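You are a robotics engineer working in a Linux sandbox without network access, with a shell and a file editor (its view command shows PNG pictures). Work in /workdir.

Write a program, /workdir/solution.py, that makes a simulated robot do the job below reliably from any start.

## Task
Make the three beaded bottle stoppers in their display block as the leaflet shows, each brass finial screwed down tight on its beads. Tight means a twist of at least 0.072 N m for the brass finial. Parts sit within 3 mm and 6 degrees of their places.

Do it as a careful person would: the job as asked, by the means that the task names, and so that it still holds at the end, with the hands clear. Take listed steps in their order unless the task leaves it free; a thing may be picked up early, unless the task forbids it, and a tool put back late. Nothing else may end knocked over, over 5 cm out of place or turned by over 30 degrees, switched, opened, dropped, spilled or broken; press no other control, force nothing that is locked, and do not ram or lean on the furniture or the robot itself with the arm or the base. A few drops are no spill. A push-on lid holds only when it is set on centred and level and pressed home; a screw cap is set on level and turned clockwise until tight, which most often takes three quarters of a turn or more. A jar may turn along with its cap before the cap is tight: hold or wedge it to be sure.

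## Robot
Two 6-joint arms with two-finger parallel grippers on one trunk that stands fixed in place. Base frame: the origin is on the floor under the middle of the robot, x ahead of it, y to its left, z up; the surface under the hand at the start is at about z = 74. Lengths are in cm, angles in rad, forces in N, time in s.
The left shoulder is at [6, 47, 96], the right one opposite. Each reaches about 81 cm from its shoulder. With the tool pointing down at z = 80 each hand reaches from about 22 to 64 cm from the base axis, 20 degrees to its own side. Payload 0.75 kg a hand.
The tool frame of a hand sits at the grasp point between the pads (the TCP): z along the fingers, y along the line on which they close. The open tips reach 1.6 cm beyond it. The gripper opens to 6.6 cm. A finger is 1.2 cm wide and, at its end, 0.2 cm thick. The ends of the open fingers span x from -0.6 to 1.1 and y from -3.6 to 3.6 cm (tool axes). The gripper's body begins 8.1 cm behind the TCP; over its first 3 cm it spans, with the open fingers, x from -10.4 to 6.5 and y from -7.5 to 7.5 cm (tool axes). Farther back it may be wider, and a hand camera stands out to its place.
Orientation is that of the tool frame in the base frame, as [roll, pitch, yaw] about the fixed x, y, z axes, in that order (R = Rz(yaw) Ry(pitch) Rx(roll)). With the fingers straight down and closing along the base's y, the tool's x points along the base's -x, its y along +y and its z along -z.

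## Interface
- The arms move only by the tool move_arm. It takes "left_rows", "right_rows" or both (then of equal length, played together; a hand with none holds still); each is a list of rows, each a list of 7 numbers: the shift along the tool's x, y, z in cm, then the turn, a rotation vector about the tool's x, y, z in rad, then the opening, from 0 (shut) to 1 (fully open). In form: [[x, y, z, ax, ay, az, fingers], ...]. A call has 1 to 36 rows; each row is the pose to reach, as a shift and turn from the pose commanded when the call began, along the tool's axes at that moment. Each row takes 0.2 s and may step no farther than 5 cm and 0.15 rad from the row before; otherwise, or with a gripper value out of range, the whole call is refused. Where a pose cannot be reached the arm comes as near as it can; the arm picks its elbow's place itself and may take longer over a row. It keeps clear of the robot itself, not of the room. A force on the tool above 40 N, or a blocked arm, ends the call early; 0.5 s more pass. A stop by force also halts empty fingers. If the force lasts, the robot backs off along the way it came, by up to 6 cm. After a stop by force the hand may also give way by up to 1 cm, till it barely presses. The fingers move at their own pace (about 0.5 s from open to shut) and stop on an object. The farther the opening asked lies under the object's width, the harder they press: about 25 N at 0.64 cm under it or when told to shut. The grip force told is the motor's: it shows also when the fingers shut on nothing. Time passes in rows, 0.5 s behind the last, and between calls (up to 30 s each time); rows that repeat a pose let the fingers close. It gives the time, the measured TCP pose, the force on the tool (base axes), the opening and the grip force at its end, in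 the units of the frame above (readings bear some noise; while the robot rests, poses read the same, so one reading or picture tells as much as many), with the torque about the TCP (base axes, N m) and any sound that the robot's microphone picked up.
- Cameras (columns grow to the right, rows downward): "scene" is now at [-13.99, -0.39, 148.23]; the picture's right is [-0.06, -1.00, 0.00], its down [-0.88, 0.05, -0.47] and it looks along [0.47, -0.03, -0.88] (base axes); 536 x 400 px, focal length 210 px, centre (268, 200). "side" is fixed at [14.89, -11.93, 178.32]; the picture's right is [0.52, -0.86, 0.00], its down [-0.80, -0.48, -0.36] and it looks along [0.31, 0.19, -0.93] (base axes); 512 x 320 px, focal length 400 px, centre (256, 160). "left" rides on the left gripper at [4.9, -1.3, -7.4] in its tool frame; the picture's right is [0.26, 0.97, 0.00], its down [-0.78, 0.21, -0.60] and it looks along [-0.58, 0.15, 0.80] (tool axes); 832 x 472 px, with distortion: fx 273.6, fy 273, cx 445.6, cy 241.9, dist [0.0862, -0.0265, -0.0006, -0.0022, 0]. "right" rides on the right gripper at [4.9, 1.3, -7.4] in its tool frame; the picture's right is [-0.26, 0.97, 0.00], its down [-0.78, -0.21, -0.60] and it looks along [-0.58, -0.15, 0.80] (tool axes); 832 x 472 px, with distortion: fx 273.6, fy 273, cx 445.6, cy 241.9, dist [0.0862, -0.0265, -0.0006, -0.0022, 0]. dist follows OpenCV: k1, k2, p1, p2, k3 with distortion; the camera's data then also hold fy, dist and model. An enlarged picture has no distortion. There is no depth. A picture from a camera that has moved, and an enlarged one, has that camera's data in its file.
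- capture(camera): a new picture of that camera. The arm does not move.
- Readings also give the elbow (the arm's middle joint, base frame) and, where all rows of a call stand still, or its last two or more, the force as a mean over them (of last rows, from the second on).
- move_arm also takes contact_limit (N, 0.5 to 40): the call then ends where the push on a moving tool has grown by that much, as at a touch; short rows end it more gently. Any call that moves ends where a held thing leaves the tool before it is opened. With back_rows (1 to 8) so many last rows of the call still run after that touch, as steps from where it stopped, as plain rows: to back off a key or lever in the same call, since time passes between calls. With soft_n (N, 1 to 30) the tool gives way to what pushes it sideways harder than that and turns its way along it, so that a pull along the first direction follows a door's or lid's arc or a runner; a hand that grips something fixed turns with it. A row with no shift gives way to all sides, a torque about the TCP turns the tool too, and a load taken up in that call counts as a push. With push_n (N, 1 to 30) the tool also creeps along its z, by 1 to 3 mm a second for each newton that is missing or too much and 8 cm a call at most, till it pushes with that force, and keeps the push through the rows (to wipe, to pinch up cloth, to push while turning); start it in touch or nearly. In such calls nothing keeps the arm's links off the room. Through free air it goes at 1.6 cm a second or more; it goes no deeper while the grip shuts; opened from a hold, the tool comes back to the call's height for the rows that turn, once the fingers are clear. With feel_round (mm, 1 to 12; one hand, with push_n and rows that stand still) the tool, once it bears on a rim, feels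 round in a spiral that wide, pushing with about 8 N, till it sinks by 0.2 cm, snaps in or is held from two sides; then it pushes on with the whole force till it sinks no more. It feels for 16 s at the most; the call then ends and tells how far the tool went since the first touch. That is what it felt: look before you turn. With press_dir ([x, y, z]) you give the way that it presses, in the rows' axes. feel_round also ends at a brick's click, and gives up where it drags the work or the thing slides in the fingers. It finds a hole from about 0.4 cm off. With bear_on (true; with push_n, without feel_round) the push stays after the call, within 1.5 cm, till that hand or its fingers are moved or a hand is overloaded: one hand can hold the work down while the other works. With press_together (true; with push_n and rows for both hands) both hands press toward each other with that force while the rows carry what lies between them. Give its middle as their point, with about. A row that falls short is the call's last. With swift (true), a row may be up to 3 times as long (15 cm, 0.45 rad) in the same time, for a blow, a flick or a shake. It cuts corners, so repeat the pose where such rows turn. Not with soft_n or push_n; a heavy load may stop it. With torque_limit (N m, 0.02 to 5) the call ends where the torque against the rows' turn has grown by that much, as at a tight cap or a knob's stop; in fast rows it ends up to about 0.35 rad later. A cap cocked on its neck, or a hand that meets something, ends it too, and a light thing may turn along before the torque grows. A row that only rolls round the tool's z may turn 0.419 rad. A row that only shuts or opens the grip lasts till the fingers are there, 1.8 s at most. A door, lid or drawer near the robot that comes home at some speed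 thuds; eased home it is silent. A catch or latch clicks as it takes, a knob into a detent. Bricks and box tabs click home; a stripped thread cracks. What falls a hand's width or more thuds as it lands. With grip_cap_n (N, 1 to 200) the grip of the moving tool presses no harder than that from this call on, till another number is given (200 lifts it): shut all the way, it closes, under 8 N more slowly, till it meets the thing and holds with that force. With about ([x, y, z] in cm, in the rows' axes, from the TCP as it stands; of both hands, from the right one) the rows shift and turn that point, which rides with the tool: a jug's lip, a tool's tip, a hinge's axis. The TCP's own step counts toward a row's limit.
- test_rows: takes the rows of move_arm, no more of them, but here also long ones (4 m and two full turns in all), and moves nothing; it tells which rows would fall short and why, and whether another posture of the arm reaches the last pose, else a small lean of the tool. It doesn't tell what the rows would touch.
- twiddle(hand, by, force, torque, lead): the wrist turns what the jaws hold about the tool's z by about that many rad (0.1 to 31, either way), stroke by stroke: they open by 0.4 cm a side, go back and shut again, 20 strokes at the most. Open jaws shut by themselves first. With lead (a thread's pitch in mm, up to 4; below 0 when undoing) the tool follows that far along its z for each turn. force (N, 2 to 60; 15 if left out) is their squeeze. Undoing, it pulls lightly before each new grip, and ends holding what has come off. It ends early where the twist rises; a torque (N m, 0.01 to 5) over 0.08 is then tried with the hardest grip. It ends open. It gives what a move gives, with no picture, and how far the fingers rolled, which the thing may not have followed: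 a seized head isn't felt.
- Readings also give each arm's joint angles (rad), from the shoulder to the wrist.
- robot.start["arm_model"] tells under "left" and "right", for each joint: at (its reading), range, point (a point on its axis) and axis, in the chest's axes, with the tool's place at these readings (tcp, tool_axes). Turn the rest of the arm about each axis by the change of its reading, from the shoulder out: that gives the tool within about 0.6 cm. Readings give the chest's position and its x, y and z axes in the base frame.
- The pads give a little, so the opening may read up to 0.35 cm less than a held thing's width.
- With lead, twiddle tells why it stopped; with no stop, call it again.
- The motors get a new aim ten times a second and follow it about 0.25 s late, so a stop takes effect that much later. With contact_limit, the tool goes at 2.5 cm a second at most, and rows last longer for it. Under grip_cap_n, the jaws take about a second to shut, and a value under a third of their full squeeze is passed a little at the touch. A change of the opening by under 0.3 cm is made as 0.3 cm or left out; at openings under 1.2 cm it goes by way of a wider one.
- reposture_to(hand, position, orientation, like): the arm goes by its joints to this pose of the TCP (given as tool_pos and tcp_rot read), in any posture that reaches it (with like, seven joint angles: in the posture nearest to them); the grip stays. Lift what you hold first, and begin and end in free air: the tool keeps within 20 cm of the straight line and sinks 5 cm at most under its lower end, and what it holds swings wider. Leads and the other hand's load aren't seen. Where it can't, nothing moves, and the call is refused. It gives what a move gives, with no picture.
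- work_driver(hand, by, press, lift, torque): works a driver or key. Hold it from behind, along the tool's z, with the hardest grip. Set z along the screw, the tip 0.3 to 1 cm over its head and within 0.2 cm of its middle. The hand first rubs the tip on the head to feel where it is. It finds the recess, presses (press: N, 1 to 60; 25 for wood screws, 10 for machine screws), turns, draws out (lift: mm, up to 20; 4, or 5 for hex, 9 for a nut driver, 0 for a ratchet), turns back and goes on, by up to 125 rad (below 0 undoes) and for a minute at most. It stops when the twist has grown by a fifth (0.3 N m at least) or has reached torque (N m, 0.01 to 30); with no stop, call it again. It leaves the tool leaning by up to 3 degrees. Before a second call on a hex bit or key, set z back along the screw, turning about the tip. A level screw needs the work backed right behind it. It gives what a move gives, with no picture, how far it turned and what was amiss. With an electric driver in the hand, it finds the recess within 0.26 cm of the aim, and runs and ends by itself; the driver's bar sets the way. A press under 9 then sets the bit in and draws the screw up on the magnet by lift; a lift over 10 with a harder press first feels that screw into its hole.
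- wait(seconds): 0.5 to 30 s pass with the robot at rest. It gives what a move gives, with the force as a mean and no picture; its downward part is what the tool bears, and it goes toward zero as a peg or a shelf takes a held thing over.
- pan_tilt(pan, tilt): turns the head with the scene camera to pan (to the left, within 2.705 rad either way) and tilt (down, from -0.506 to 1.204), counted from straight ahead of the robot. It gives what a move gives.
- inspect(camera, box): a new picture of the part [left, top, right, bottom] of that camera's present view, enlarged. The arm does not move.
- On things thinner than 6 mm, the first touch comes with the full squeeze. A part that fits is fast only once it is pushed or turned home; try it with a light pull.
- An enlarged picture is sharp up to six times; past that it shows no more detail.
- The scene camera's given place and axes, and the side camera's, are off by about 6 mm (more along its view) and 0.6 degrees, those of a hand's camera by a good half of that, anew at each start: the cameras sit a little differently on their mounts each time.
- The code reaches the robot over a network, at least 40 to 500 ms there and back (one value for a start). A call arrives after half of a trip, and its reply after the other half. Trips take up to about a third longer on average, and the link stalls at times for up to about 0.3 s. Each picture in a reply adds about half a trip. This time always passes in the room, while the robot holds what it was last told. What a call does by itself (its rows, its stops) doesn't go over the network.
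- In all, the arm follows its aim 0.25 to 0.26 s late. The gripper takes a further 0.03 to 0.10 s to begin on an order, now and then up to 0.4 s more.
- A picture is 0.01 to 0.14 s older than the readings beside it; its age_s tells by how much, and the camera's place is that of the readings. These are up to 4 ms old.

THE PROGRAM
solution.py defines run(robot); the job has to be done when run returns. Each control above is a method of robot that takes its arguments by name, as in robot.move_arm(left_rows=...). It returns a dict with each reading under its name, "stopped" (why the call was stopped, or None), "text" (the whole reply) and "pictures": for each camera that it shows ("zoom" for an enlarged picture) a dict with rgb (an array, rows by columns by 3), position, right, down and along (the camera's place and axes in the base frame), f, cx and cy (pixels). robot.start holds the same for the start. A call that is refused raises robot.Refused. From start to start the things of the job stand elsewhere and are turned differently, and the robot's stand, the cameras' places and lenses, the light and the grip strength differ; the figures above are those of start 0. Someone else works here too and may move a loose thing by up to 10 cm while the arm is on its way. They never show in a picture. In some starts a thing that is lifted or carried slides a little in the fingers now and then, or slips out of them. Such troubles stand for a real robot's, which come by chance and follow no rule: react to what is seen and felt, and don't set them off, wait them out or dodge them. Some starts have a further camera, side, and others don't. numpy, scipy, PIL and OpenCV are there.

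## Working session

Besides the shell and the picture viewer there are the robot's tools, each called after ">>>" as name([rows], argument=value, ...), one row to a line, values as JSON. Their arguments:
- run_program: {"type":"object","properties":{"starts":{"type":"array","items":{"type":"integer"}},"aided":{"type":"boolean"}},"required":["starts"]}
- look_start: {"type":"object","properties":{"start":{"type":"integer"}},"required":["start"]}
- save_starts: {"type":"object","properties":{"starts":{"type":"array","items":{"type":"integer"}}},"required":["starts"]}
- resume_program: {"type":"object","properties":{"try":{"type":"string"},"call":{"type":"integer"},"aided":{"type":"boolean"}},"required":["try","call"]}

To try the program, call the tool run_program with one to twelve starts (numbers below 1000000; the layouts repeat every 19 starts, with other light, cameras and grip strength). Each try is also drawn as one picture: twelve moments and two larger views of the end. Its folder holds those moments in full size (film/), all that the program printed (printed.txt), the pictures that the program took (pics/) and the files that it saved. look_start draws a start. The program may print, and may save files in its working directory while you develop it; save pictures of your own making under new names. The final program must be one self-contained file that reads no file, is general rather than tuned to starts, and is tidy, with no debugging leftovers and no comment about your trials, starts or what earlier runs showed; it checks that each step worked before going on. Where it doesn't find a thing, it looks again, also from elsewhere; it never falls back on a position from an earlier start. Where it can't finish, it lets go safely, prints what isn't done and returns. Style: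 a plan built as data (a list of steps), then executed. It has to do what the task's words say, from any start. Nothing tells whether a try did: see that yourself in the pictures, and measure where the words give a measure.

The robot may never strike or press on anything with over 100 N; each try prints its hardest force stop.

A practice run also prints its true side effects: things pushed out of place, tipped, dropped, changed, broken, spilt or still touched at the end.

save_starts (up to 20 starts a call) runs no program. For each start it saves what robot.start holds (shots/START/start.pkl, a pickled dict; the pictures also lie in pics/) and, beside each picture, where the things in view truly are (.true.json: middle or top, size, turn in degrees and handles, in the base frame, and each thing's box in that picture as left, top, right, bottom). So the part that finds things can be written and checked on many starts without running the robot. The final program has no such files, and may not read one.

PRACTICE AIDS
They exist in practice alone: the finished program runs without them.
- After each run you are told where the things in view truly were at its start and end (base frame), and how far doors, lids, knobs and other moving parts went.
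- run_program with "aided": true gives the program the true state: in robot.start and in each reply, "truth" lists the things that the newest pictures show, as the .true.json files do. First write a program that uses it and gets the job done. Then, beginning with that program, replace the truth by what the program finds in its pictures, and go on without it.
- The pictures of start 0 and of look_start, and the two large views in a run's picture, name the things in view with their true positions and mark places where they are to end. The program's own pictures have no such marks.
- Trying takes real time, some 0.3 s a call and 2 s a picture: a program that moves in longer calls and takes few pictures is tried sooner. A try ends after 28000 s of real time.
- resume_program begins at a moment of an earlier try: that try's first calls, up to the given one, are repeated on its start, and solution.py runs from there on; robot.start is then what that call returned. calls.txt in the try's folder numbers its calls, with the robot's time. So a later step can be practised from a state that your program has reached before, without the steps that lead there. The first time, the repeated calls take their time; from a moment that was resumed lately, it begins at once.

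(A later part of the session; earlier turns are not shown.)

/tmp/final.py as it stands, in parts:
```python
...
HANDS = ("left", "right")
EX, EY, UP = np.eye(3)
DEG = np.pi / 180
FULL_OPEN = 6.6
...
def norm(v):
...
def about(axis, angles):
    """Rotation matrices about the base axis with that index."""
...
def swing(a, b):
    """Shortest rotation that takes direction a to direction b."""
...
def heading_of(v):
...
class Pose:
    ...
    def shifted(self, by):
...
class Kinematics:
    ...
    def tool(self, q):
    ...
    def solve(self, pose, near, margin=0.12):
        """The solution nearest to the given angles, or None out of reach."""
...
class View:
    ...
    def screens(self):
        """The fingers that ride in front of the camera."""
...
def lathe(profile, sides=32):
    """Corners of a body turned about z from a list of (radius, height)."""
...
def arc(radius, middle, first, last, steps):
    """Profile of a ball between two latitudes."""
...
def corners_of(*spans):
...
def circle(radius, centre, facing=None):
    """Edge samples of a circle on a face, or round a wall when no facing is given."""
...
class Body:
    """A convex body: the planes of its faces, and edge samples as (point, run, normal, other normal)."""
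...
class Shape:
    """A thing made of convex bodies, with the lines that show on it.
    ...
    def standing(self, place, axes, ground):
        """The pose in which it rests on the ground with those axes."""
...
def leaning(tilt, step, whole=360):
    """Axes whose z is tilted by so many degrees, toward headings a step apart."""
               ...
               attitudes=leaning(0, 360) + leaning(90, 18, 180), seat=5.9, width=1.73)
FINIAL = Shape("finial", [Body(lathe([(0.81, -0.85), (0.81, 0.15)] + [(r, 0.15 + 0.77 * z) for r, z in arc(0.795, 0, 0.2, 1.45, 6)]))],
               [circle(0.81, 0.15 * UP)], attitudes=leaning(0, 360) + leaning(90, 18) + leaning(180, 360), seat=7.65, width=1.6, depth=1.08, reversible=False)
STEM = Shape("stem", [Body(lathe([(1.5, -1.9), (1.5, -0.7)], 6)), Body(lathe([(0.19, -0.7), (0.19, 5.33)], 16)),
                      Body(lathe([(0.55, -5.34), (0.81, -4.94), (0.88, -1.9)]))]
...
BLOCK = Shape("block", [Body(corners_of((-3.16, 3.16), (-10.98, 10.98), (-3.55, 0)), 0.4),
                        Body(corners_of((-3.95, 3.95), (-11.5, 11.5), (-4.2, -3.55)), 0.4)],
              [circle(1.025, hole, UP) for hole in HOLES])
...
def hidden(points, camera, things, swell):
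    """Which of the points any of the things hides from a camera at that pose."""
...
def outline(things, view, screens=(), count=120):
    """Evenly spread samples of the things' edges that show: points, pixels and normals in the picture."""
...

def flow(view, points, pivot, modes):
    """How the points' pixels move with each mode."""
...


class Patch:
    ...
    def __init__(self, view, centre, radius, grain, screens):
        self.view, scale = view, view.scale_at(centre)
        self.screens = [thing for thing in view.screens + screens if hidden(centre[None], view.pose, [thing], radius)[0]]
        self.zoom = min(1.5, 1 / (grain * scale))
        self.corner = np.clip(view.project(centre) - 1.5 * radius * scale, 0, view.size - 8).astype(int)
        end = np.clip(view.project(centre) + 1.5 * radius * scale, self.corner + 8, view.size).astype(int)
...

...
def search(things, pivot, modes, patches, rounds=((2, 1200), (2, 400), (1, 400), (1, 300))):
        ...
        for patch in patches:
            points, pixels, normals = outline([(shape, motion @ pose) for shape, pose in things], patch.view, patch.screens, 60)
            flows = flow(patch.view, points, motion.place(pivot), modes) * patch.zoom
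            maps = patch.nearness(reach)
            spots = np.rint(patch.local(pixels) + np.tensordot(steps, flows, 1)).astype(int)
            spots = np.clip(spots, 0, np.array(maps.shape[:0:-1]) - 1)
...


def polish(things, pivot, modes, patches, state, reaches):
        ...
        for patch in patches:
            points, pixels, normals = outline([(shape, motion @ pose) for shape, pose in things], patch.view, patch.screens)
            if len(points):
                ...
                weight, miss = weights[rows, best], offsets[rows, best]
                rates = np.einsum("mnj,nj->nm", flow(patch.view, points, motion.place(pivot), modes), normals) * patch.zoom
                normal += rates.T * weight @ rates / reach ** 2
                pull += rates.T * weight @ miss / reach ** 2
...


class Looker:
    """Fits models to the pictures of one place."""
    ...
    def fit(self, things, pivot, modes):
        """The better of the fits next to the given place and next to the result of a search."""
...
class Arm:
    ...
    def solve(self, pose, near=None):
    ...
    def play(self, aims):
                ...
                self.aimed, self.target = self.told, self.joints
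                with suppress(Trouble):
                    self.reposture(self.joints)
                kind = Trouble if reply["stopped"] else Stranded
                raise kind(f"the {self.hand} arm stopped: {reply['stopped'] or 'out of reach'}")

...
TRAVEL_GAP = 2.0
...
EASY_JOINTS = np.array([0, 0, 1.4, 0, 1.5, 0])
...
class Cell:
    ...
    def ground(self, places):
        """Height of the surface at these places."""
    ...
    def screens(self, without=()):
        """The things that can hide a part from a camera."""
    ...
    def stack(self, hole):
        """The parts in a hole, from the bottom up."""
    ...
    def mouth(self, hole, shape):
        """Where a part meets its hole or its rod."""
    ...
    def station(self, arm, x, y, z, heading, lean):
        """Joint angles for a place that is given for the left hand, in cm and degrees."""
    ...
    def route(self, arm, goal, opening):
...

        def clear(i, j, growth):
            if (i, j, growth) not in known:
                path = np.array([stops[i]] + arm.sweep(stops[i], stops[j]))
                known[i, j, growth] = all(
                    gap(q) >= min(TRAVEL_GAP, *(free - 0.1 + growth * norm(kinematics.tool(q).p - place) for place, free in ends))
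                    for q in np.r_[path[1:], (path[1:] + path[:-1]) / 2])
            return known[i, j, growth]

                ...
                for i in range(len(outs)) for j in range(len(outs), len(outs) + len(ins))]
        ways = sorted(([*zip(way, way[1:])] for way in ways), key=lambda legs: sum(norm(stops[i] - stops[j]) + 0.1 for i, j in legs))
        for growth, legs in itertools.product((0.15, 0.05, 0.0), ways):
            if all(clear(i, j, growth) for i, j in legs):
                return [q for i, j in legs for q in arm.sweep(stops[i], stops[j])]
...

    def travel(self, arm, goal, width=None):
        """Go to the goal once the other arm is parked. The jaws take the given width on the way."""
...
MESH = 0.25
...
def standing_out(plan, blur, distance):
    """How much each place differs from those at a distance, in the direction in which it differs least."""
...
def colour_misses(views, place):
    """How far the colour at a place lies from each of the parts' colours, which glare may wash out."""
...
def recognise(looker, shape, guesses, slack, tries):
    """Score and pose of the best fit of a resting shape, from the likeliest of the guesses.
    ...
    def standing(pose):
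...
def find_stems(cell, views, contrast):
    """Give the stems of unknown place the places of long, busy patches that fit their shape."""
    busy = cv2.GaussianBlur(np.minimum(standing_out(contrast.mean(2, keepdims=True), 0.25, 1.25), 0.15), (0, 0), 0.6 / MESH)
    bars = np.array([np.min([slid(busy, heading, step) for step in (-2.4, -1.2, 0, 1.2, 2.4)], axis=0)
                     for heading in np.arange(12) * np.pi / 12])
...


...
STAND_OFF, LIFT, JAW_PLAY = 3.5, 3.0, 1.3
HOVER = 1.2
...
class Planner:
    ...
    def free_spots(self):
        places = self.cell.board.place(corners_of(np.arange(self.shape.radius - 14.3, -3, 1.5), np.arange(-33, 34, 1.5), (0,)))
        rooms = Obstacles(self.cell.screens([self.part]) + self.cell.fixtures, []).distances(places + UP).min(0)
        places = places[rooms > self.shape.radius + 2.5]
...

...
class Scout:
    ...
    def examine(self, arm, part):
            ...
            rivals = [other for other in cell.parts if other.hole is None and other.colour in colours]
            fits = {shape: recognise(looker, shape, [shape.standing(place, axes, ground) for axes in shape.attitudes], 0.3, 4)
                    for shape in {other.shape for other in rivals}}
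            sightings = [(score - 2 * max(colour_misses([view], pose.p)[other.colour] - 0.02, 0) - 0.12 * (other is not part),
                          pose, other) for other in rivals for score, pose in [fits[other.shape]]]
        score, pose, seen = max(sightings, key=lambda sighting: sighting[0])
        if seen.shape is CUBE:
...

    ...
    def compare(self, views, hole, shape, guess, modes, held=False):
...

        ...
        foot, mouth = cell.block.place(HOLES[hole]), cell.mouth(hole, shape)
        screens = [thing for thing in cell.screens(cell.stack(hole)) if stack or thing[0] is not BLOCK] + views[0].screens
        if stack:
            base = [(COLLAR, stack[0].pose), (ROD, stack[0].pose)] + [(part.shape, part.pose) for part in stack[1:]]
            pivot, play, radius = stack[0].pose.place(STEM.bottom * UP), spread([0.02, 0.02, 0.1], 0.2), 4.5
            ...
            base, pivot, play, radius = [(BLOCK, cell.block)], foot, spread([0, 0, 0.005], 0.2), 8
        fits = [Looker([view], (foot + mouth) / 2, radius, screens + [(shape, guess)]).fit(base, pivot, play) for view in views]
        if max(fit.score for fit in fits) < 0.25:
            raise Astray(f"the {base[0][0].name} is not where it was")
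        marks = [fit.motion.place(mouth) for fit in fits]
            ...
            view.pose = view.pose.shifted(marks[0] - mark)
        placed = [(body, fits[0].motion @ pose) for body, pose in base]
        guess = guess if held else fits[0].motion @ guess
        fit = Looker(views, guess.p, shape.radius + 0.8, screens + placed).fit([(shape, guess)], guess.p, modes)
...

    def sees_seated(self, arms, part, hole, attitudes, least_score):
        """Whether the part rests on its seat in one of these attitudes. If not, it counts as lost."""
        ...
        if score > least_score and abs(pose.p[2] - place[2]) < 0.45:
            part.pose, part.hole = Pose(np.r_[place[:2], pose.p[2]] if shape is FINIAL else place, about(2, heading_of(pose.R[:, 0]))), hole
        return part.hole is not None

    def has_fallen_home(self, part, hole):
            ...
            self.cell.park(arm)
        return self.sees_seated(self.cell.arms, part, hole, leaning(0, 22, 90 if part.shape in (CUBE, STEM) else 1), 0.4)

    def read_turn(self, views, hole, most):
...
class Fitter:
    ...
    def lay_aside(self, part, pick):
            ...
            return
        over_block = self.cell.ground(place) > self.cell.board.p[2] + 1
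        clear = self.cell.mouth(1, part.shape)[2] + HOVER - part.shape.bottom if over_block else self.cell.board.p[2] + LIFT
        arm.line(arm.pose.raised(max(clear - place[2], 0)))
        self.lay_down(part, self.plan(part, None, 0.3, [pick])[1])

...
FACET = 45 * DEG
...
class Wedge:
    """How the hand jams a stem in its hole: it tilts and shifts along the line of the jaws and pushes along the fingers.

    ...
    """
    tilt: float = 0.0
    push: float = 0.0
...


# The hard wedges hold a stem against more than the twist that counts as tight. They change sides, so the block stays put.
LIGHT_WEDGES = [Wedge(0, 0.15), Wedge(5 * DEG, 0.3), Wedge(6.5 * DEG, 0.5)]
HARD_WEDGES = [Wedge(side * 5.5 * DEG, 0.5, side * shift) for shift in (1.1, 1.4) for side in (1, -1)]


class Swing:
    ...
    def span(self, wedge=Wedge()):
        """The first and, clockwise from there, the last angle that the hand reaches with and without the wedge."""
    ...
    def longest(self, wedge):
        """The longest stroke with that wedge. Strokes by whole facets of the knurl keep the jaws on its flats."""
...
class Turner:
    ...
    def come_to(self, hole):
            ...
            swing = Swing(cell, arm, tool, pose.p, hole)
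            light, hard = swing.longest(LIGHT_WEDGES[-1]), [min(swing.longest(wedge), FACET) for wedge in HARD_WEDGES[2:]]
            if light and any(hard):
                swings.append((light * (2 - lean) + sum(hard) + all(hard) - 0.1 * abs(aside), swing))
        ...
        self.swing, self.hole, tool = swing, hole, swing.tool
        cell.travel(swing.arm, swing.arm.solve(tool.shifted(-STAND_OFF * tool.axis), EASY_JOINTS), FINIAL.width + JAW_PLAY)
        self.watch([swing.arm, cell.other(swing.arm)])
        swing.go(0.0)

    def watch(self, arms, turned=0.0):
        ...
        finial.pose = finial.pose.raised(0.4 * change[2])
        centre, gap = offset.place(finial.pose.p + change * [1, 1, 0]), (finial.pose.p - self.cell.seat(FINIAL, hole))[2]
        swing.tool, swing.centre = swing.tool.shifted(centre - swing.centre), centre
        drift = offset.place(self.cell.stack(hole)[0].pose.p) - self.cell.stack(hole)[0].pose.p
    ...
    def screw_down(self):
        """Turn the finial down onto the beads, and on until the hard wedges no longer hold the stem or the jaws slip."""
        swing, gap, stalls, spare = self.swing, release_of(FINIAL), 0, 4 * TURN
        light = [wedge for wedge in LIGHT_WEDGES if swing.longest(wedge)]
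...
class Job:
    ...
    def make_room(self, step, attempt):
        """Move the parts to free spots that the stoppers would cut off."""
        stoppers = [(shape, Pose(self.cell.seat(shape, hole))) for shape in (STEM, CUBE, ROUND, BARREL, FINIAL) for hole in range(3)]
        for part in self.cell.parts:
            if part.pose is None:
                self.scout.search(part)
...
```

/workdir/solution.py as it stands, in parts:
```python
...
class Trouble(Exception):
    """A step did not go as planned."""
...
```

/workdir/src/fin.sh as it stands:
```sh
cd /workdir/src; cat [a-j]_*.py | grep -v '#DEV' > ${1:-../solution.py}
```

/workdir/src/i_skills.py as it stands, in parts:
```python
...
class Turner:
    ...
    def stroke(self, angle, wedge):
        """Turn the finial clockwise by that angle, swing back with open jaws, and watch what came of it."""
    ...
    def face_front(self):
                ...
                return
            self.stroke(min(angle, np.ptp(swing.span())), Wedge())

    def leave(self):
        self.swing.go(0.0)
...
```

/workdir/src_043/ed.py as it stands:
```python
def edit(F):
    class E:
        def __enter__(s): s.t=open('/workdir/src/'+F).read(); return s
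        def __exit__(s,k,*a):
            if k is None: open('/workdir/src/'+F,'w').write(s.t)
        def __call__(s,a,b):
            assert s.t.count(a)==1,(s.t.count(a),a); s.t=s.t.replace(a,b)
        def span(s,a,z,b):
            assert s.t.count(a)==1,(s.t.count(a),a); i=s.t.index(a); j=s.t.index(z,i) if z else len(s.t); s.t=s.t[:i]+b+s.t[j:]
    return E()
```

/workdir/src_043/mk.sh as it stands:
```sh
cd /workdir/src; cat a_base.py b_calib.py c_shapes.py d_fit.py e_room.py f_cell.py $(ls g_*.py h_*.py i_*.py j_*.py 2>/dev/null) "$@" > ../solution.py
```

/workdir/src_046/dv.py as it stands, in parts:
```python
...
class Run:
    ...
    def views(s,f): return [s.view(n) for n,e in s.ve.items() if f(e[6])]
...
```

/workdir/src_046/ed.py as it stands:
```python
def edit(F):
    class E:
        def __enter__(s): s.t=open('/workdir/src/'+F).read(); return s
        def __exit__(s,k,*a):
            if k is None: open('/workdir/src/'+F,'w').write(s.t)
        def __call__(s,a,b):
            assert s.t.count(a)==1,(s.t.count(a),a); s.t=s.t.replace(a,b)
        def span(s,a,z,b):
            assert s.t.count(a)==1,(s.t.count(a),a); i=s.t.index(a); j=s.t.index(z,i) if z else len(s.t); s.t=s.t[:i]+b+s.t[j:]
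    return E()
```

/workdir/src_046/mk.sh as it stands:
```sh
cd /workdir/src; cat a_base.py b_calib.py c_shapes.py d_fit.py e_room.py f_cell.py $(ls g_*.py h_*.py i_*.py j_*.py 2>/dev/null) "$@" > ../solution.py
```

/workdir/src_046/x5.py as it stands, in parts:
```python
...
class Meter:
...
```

```bash
cd /workdir/src; cp -r /workdir/src /workdir/src_049; cat > /tmp/tidy1.py <<'EOF'
exec(open('/workdir/src/ed.py').read())
with edit('a_base.py') as e:
    e("EX, EY, UP = np.eye(3)\n", "EY, UP = np.eye(3)[1:]\n")
with edit('c_shapes.py') as e:
    e.span('FINIAL = Shape("finial"', 'STEM = Shape("stem"', '''DOME = [(radius, 0.15 + 0.77 * height) for radius, height in arc(0.795, 0, 0.2, 1.45, 6)]
FINIAL = Shape("finial", [Body(lathe([(0.81, -0.85), (0.81, 0.15)] + DOME))], [circle(0.81, 0.15 * UP)],
               attitudes=leaning(0, 360) + leaning(90, 18) + leaning(180, 360),
               seat=7.65, width=1.6, depth=1.08, reversible=False)
''')
with edit('d_fit.py') as e:
    e('''        self.screens = [thing for thing in view.screens + screens if hidden(centre[None], view.pose, [thing], radius)[0]]
''', '''        self.screens = [thing for thing in view.screens + screens
                        if hidden(centre[None], view.pose, [thing], radius)[0]]
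''')
    e('''def flow(view, points, pivot, modes):''', '''def carried(things, motion):
    return [(shape, motion @ pose) for shape, pose in things]


def flow(view, points, pivot, modes):''')
    e('''outline([(shape, motion @ pose) for shape, pose in things], patch.view, patch.screens, 60)''', '''outline(carried(things, motion), patch.view, patch.screens, 60)''')
    e('''outline([(shape, motion @ pose) for shape, pose in things], patch.view, patch.screens)''', '''outline(carried(things, motion), patch.view, patch.screens)''')
    e('''                rates = np.einsum("mnj,nj->nm", flow(patch.view, points, motion.place(pivot), modes), normals) * patch.zoom
''', '''                flows = flow(patch.view, points, motion.place(pivot), modes)
                rates = np.einsum("mnj,nj->nm", flows, normals) * patch.zoom
''')
with edit('f_cell.py') as e:
    e('''        def clear(i, j, growth):
''', '''        def least_gap(q, growth):
            place = kinematics.tool(q).p
            return min(TRAVEL_GAP, *(free - 0.1 + growth * norm(place - end) for end, free in ends))

        def clear(i, j, growth):
''')
    e('''                known[i, j, growth] = all(
                    gap(q) >= min(TRAVEL_GAP, *(free - 0.1 + growth * norm(kinematics.tool(q).p - place) for place, free in ends))
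                    for q in np.r_[path[1:], (path[1:] + path[:-1]) / 2])
''', '''                samples = np.r_[path[1:], (path[1:] + path[:-1]) / 2]
                known[i, j, growth] = all(gap(q) >= least_gap(q, growth) for q in samples)
''')
    e('''        ways = sorted(([*zip(way, way[1:])] for way in ways), key=lambda legs: sum(norm(stops[i] - stops[j]) + 0.1 for i, j in legs))
''', '''        ways = sorted(([*zip(way, way[1:])] for way in ways),
                      key=lambda legs: sum(norm(stops[i] - stops[j]) + 0.1 for i, j in legs))
''')
with edit('g_sight.py') as e:
    e('''    busy = cv2.GaussianBlur(np.minimum(standing_out(contrast.mean(2, keepdims=True), 0.25, 1.25), 0.15), (0, 0), 0.6 / MESH)
''', '''    detail = standing_out(contrast.mean(2, keepdims=True), 0.25, 1.25)
    busy = cv2.GaussianBlur(np.minimum(detail, 0.15), (0, 0), 0.6 / MESH)
''')
with edit('h_planner.py') as e:
    e('''        places = self.cell.board.place(corners_of(np.arange(self.shape.radius - 14.3, -3, 1.5), np.arange(-33, 34, 1.5), (0,)))
''', '''        """A few places along the near side of the board with room for the part."""
        rows, columns = np.arange(self.shape.radius - 14.3, -3, 1.5), np.arange(-33, 34, 1.5)
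        places = self.cell.board.place(corners_of(rows, columns, (0,)))
''')
with edit('i_skills.py') as e:
    e('''            with suppress(Trouble):
                found.append((arm, self.cell.station(arm, *(place + vary * np.random.uniform(-1, 1, 5) * [2, 3, 2, 10, 5]))))
''', '''            change = vary * np.random.uniform(-1, 1, 5) * [2, 3, 2, 10, 5]
            with suppress(Trouble):
                found.append((arm, self.cell.station(arm, *(place + change))))
''')
    e('''            fits = {shape: recognise(looker, shape, [shape.standing(place, axes, ground) for axes in shape.attitudes], 0.3, 4)
                    for shape in {other.shape for other in rivals}}
            sightings = [(score - 2 * max(colour_misses([view], pose.p)[other.colour] - 0.02, 0) - 0.12 * (other is not part),
                          pose, other) for other in rivals for score, pose in [fits[other.shape]]]
''', '''            fits, sightings = {}, []
            for shape in {other.shape for other in rivals}:
                guesses = [shape.standing(place, axes, ground) for axes in shape.attitudes]
                fits[shape] = recognise(looker, shape, guesses, 0.3, 4)
            for other in rivals:
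                score, pose = fits[other.shape]
                off_colour = max(colour_misses([view], pose.p)[other.colour] - 0.02, 0)
                sightings.append((score - 2 * off_colour - 0.12 * (other is not part), pose, other))
''')
    e('''        screens = [thing for thing in cell.screens(cell.stack(hole)) if stack or thing[0] is not BLOCK] + views[0].screens
''', '''        screens = [thing for thing in cell.screens(cell.stack(hole)) if stack or thing[0] is not BLOCK]
        screens += views[0].screens
''')
    e('''        fits = [Looker([view], (foot + mouth) / 2, radius, screens + [(shape, guess)]).fit(base, pivot, play) for view in views]
''', '''        fits = [Looker([view], (foot + mouth) / 2, radius, screens + [(shape, guess)]).fit(base, pivot, play)
                for view in views]
''')
    e('''        placed = [(body, fits[0].motion @ pose) for body, pose in base]
''', '''        placed = carried(base, fits[0].motion)
''')
    e('''            part.pose, part.hole = Pose(np.r_[place[:2], pose.p[2]] if shape is FINIAL else place, about(2, heading_of(pose.R[:, 0]))), hole
''', '''            height = (pose.p if shape is FINIAL else place)[2]
            part.pose, part.hole = Pose(np.r_[place[:2], height], about(2, heading_of(pose.R[:, 0]))), hole
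''')
    e('''        return self.sees_seated(self.cell.arms, part, hole, leaning(0, 22, 90 if part.shape in (CUBE, STEM) else 1), 0.4)
''', '''        attitudes = leaning(0, 22, 90 if part.shape in (CUBE, STEM) else 1)
        return self.sees_seated(self.cell.arms, part, hole, attitudes, 0.4)
''')
    e('''        over_block = self.cell.ground(place) > self.cell.board.p[2] + 1
        clear = self.cell.mouth(1, part.shape)[2] + HOVER - part.shape.bottom if over_block else self.cell.board.p[2] + LIFT
''', '''        clear = self.cell.board.p[2] + LIFT
        if self.cell.ground(place) > self.cell.board.p[2] + 1:
            clear = self.cell.mouth(1, part.shape)[2] + HOVER - part.shape.bottom
''')
    e.span('''    """How the hand jams a stem in its hole''', '''    tilt: float''', '''    """How the hand jams a stem in its hole: it tilts and shifts along the jaws' line and pushes along the fingers.

    A wedge with a shift is a hard one. It keeps its direction while the hand swings, whereas a light one goes
    round with the hand.
    """
''')
    e('''# The hard wedges hold a stem against more than the twist that counts as tight. They change sides, so the block stays put.
LIGHT_WEDGES = [Wedge(0, 0.15), Wedge(5 * DEG, 0.3), Wedge(6.5 * DEG, 0.5)]
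''', '''LIGHT_WEDGES = [Wedge(0, 0.15), Wedge(5 * DEG, 0.3), Wedge(6.5 * DEG, 0.5)]
# These hold a stem against more than the twist that counts as tight. They change sides, so that the block stays put.
''')
    e('''            light, hard = swing.longest(LIGHT_WEDGES[-1]), [min(swing.longest(wedge), FACET) for wedge in HARD_WEDGES[2:]]
''', '''            light = swing.longest(LIGHT_WEDGES[-1])
            hard = [min(swing.longest(wedge), FACET) for wedge in HARD_WEDGES[2:]]
''')
    e('''        cell.travel(swing.arm, swing.arm.solve(tool.shifted(-STAND_OFF * tool.axis), EASY_JOINTS), FINIAL.width + JAW_PLAY)
''', '''        before = swing.arm.solve(tool.shifted(-STAND_OFF * tool.axis), EASY_JOINTS)
        cell.travel(swing.arm, before, FINIAL.width + JAW_PLAY)
''')
    e('''        centre, gap = offset.place(finial.pose.p + change * [1, 1, 0]), (finial.pose.p - self.cell.seat(FINIAL, hole))[2]
''', '''        centre = offset.place(finial.pose.p + change * [1, 1, 0])
        gap = (finial.pose.p - self.cell.seat(FINIAL, hole))[2]
''')
    e('''        """Turn the finial down onto the beads, and on until the hard wedges no longer hold the stem or the jaws slip."""
''', '''        """Turn the finial down onto the beads, and on until the stem slips in the hard wedges or the jaws slip."""
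''')
with edit('j_plan.py') as e:
    e('''        stoppers = [(shape, Pose(self.cell.seat(shape, hole))) for shape in (STEM, CUBE, ROUND, BARREL, FINIAL) for hole in range(3)]
''', '''        stoppers = [(shape, Pose(self.cell.seat(shape, hole)))
                    for shape in (STEM, CUBE, ROUND, BARREL, FINIAL) for hole in range(3)]
''')
EOF
python3 /tmp/tidy1.py && sh fin.sh /tmp/final.py && python3 lint.py /tmp/final.py; ls /workdir; ls /workdir/tries 2>/dev/null | tail -20; cat rp.py; cat t62.py
```

```text
unused def look_round
unused local look_round step
unused def make_room
unused local make_room step
unused def stand_clear
unused local stand_clear attempt
unused local stand_clear step
undefined set()
dev
log.txt
pics
runs
shots
sol046.py
sol047.py
solution.py
src
src_036
src_040
src_043
src_046
src_049
start0
tools
# replay steps of a logged run offline (with the build given)
import os,sys,glob,pickle
os.makedirs('/tmp/rp%d'%os.getpid(),exist_ok=True); os.chdir('/tmp/rp%d'%os.getpid())
exec(compile(open(os.environ.get('BUILD','/workdir/sol046.py')).read(),'build','exec'))
_spy_note=note
exec(open('/workdir/src/dv.py').read())
def note(*a): pass
def shot(*a): pass
def check(*a): pass
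class Off(BaseException): pass
class Replay(Spy):
    def __init__(s,run): s.run=run; s.start=dict(run.start,pictures={c:dict(p,rgb=np.zeros((472,832,3),np.uint8)) for c,p in run.start['pictures'].items()}); s.events=[]; s.n=0; s.last=run.start; s.Refused=ZeroDivisionError
    def __getattr__(s,name):
        if name.startswith('__'): raise AttributeError(name)
        def f(**k):
            s.n+=1; nm,_,r=s.run.log[s.n]
            if nm!=name: raise Off(f'{s.n} {nm} {name}')
            r=dict(r); r['pictures']={c:dict(p,rgb=np.array(Image.open(s.run.files[s.n]).convert('RGB'))) for c,p in r['pictures'].items()}
            s.last={**s.last,**r}; return r
        return f
def replay(run,k):
    global SPY,JOB
    SPY=Replay(run); SPY.n,(JOB,plan,_,_)=_U(open(f'{run.dir}/ck/{k:02d}.pkl','rb')).load()
    try: JOB.do(plan[k])
    except Off as e:
        if e.args: print('off',k,e)
exec(open('/workdir/src/rp.py').read())
def note(*a):
    if a[0]=="stem?": print(*a[:3])
for name in sys.argv[1:]:
    R=Run(name); SPY=Replay(R); t0=time.time()
    try:
        JOB=Job(SPY); JOB.do(Step('look_round'),attempts=1)
    except Off as e: print(name,'off',e); continue
    T=truth(R.seed); o=[]
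    for p in JOB.cell.parts:
        C=[t for t in T if p.shape.name in t['name'] and (p.shape in (STEM,FINIAL) or p.colour in t['name'])]
        if p.pose is None: o.append(f'{p}: none'); continue
        if not C: continue
        t=min(C,key=lambda t:norm(np.array(t['centre'])-p.pose.p)); d=norm(np.array(t['centre'])-p.pose.p)
        tilt=angle_between(p.pose.axis,UP)/DEG
        if d>.8 or (p.shape in(BARREL,FINIAL) and abs(min(tilt,180-tilt)-min(t['tilt'],180-t['tilt']))>20): o.append(f"{p}: {d:.1f} tilt {tilt:.0f}/{t['tilt']}")
    print(name,'%.0fs'%(time.time()-t0),o,flush=True)
```

```bash
cd /workdir; ls runs | tail -14; for d in runs/048_*; do echo -n "$d: "; grep -h "front" $d/printed.txt $d/*.txt 2>/dev/null | awk '{printf "%s ", $NF}'; echo; done; ls runs/048_start95
```

```text
046_start94
047_start58
048_start101
048_start103
048_start104
048_start105
048_start107
048_start108
048_start109
048_start110
048_start95
048_start96
048_start97
048_start98
runs/048_start101: 80 17 0 100 41 1 69 0 
runs/048_start103: 79 9 -4 0 139 -2 53 -2 
runs/048_start104: 75 2 142 -1 162 10 0 
runs/048_start105: 30 2 59 -1 49 -1 
runs/048_start107: 7 1 40 -1 18 1 
runs/048_start108: 97 38 3 124 36 1 85 1 
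runs/048_start109: 164 16 -2 118 -2 54 2 
runs/048_start110: 64 -2 104 13 0 30 1 
runs/048_start95: 26 0 106 -2 106 4 -4 -1 
runs/048_start96: -5 4 1 165 15 0 64 0 
runs/048_start97: 152 44 2 -4 8 1 -8 -2 
runs/048_start98: 35 1 95 4 0 79 1 
calls.txt
ck
film
film.png
log.txt
pics
printed.txt
shots
solution.py
spy.pkl
```

```bash
cd /workdir/src; sh mk.sh spy.py; cp ../solution.py /workdir/sol049.py; sh fin.sh; (BUILD=/workdir/sol049.py timeout 500 python3 t62.py 048_start95 > /tmp/o1.txt 2>&1 &  BUILD=/workdir/sol049.py timeout 500 python3 t62.py 048_start97 > /tmp/o2.txt 2>&1 ; wait); tail -5 /tmp/o1.txt /tmp/o2.txt; nproc
```

```text
2
tail: option used in invalid context -- 5
```

```bash
tail -n 5 /tmp/o1.txt; tail -n 5 /tmp/o2.txt
```

```text
stem? [ 49.25 -30.25  76.21] 0.6
stem? [ 49.25 -18.25  76.21] 0.58
stem? [ 51.   -24.5   76.21] 0.6
048_start95 98s []
stem? [ 54.75 -30.    76.43] 0.59
stem? [ 54.5  -35.5   76.43] 0.58
stem? [ 54.5  -23.    76.43] 0.64
048_start97 98s []
```

```bash
cd /workdir/src; python3 - <<'EOF'
exec(open('/workdir/src/ed.py').read())
with edit('i_skills.py') as e:
    e('''            self.stroke(min(angle, np.ptp(swing.span())), Wedge())
''', '''            self.stroke(min(angle, np.ptp(swing.span())), Wedge())
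        raise Trouble("the stopper won't turn to the front")
''')
EOF
sh fin.sh; python3 lint.py ../solution.py; grep -n "note(\|check(\|shot(\|DEV\|open(" ../solution.py; python3 -c "
import importlib.util,time
t=time.time();s=importlib.util.spec_from_file_location('solution','/workdir/solution.py');import sys;m=importlib.util.module_from_spec(s);sys.modules['solution']=m;s.loader.exec_module(m);print('ok',time.time()-t)"; cp ../solution.py /workdir/final_a.py; rm -rf /workdir/__pycache__; df -h /workdir | tail -n 1
```

```text
unused def look_round
unused local look_round step
unused def make_room
unused local make_room step
unused def stand_clear
unused local stand_clear attempt
unused local stand_clear step
undefined set()
ok 0.7172880172729492
/dev/vda        252G   12G   70G  14% /
```

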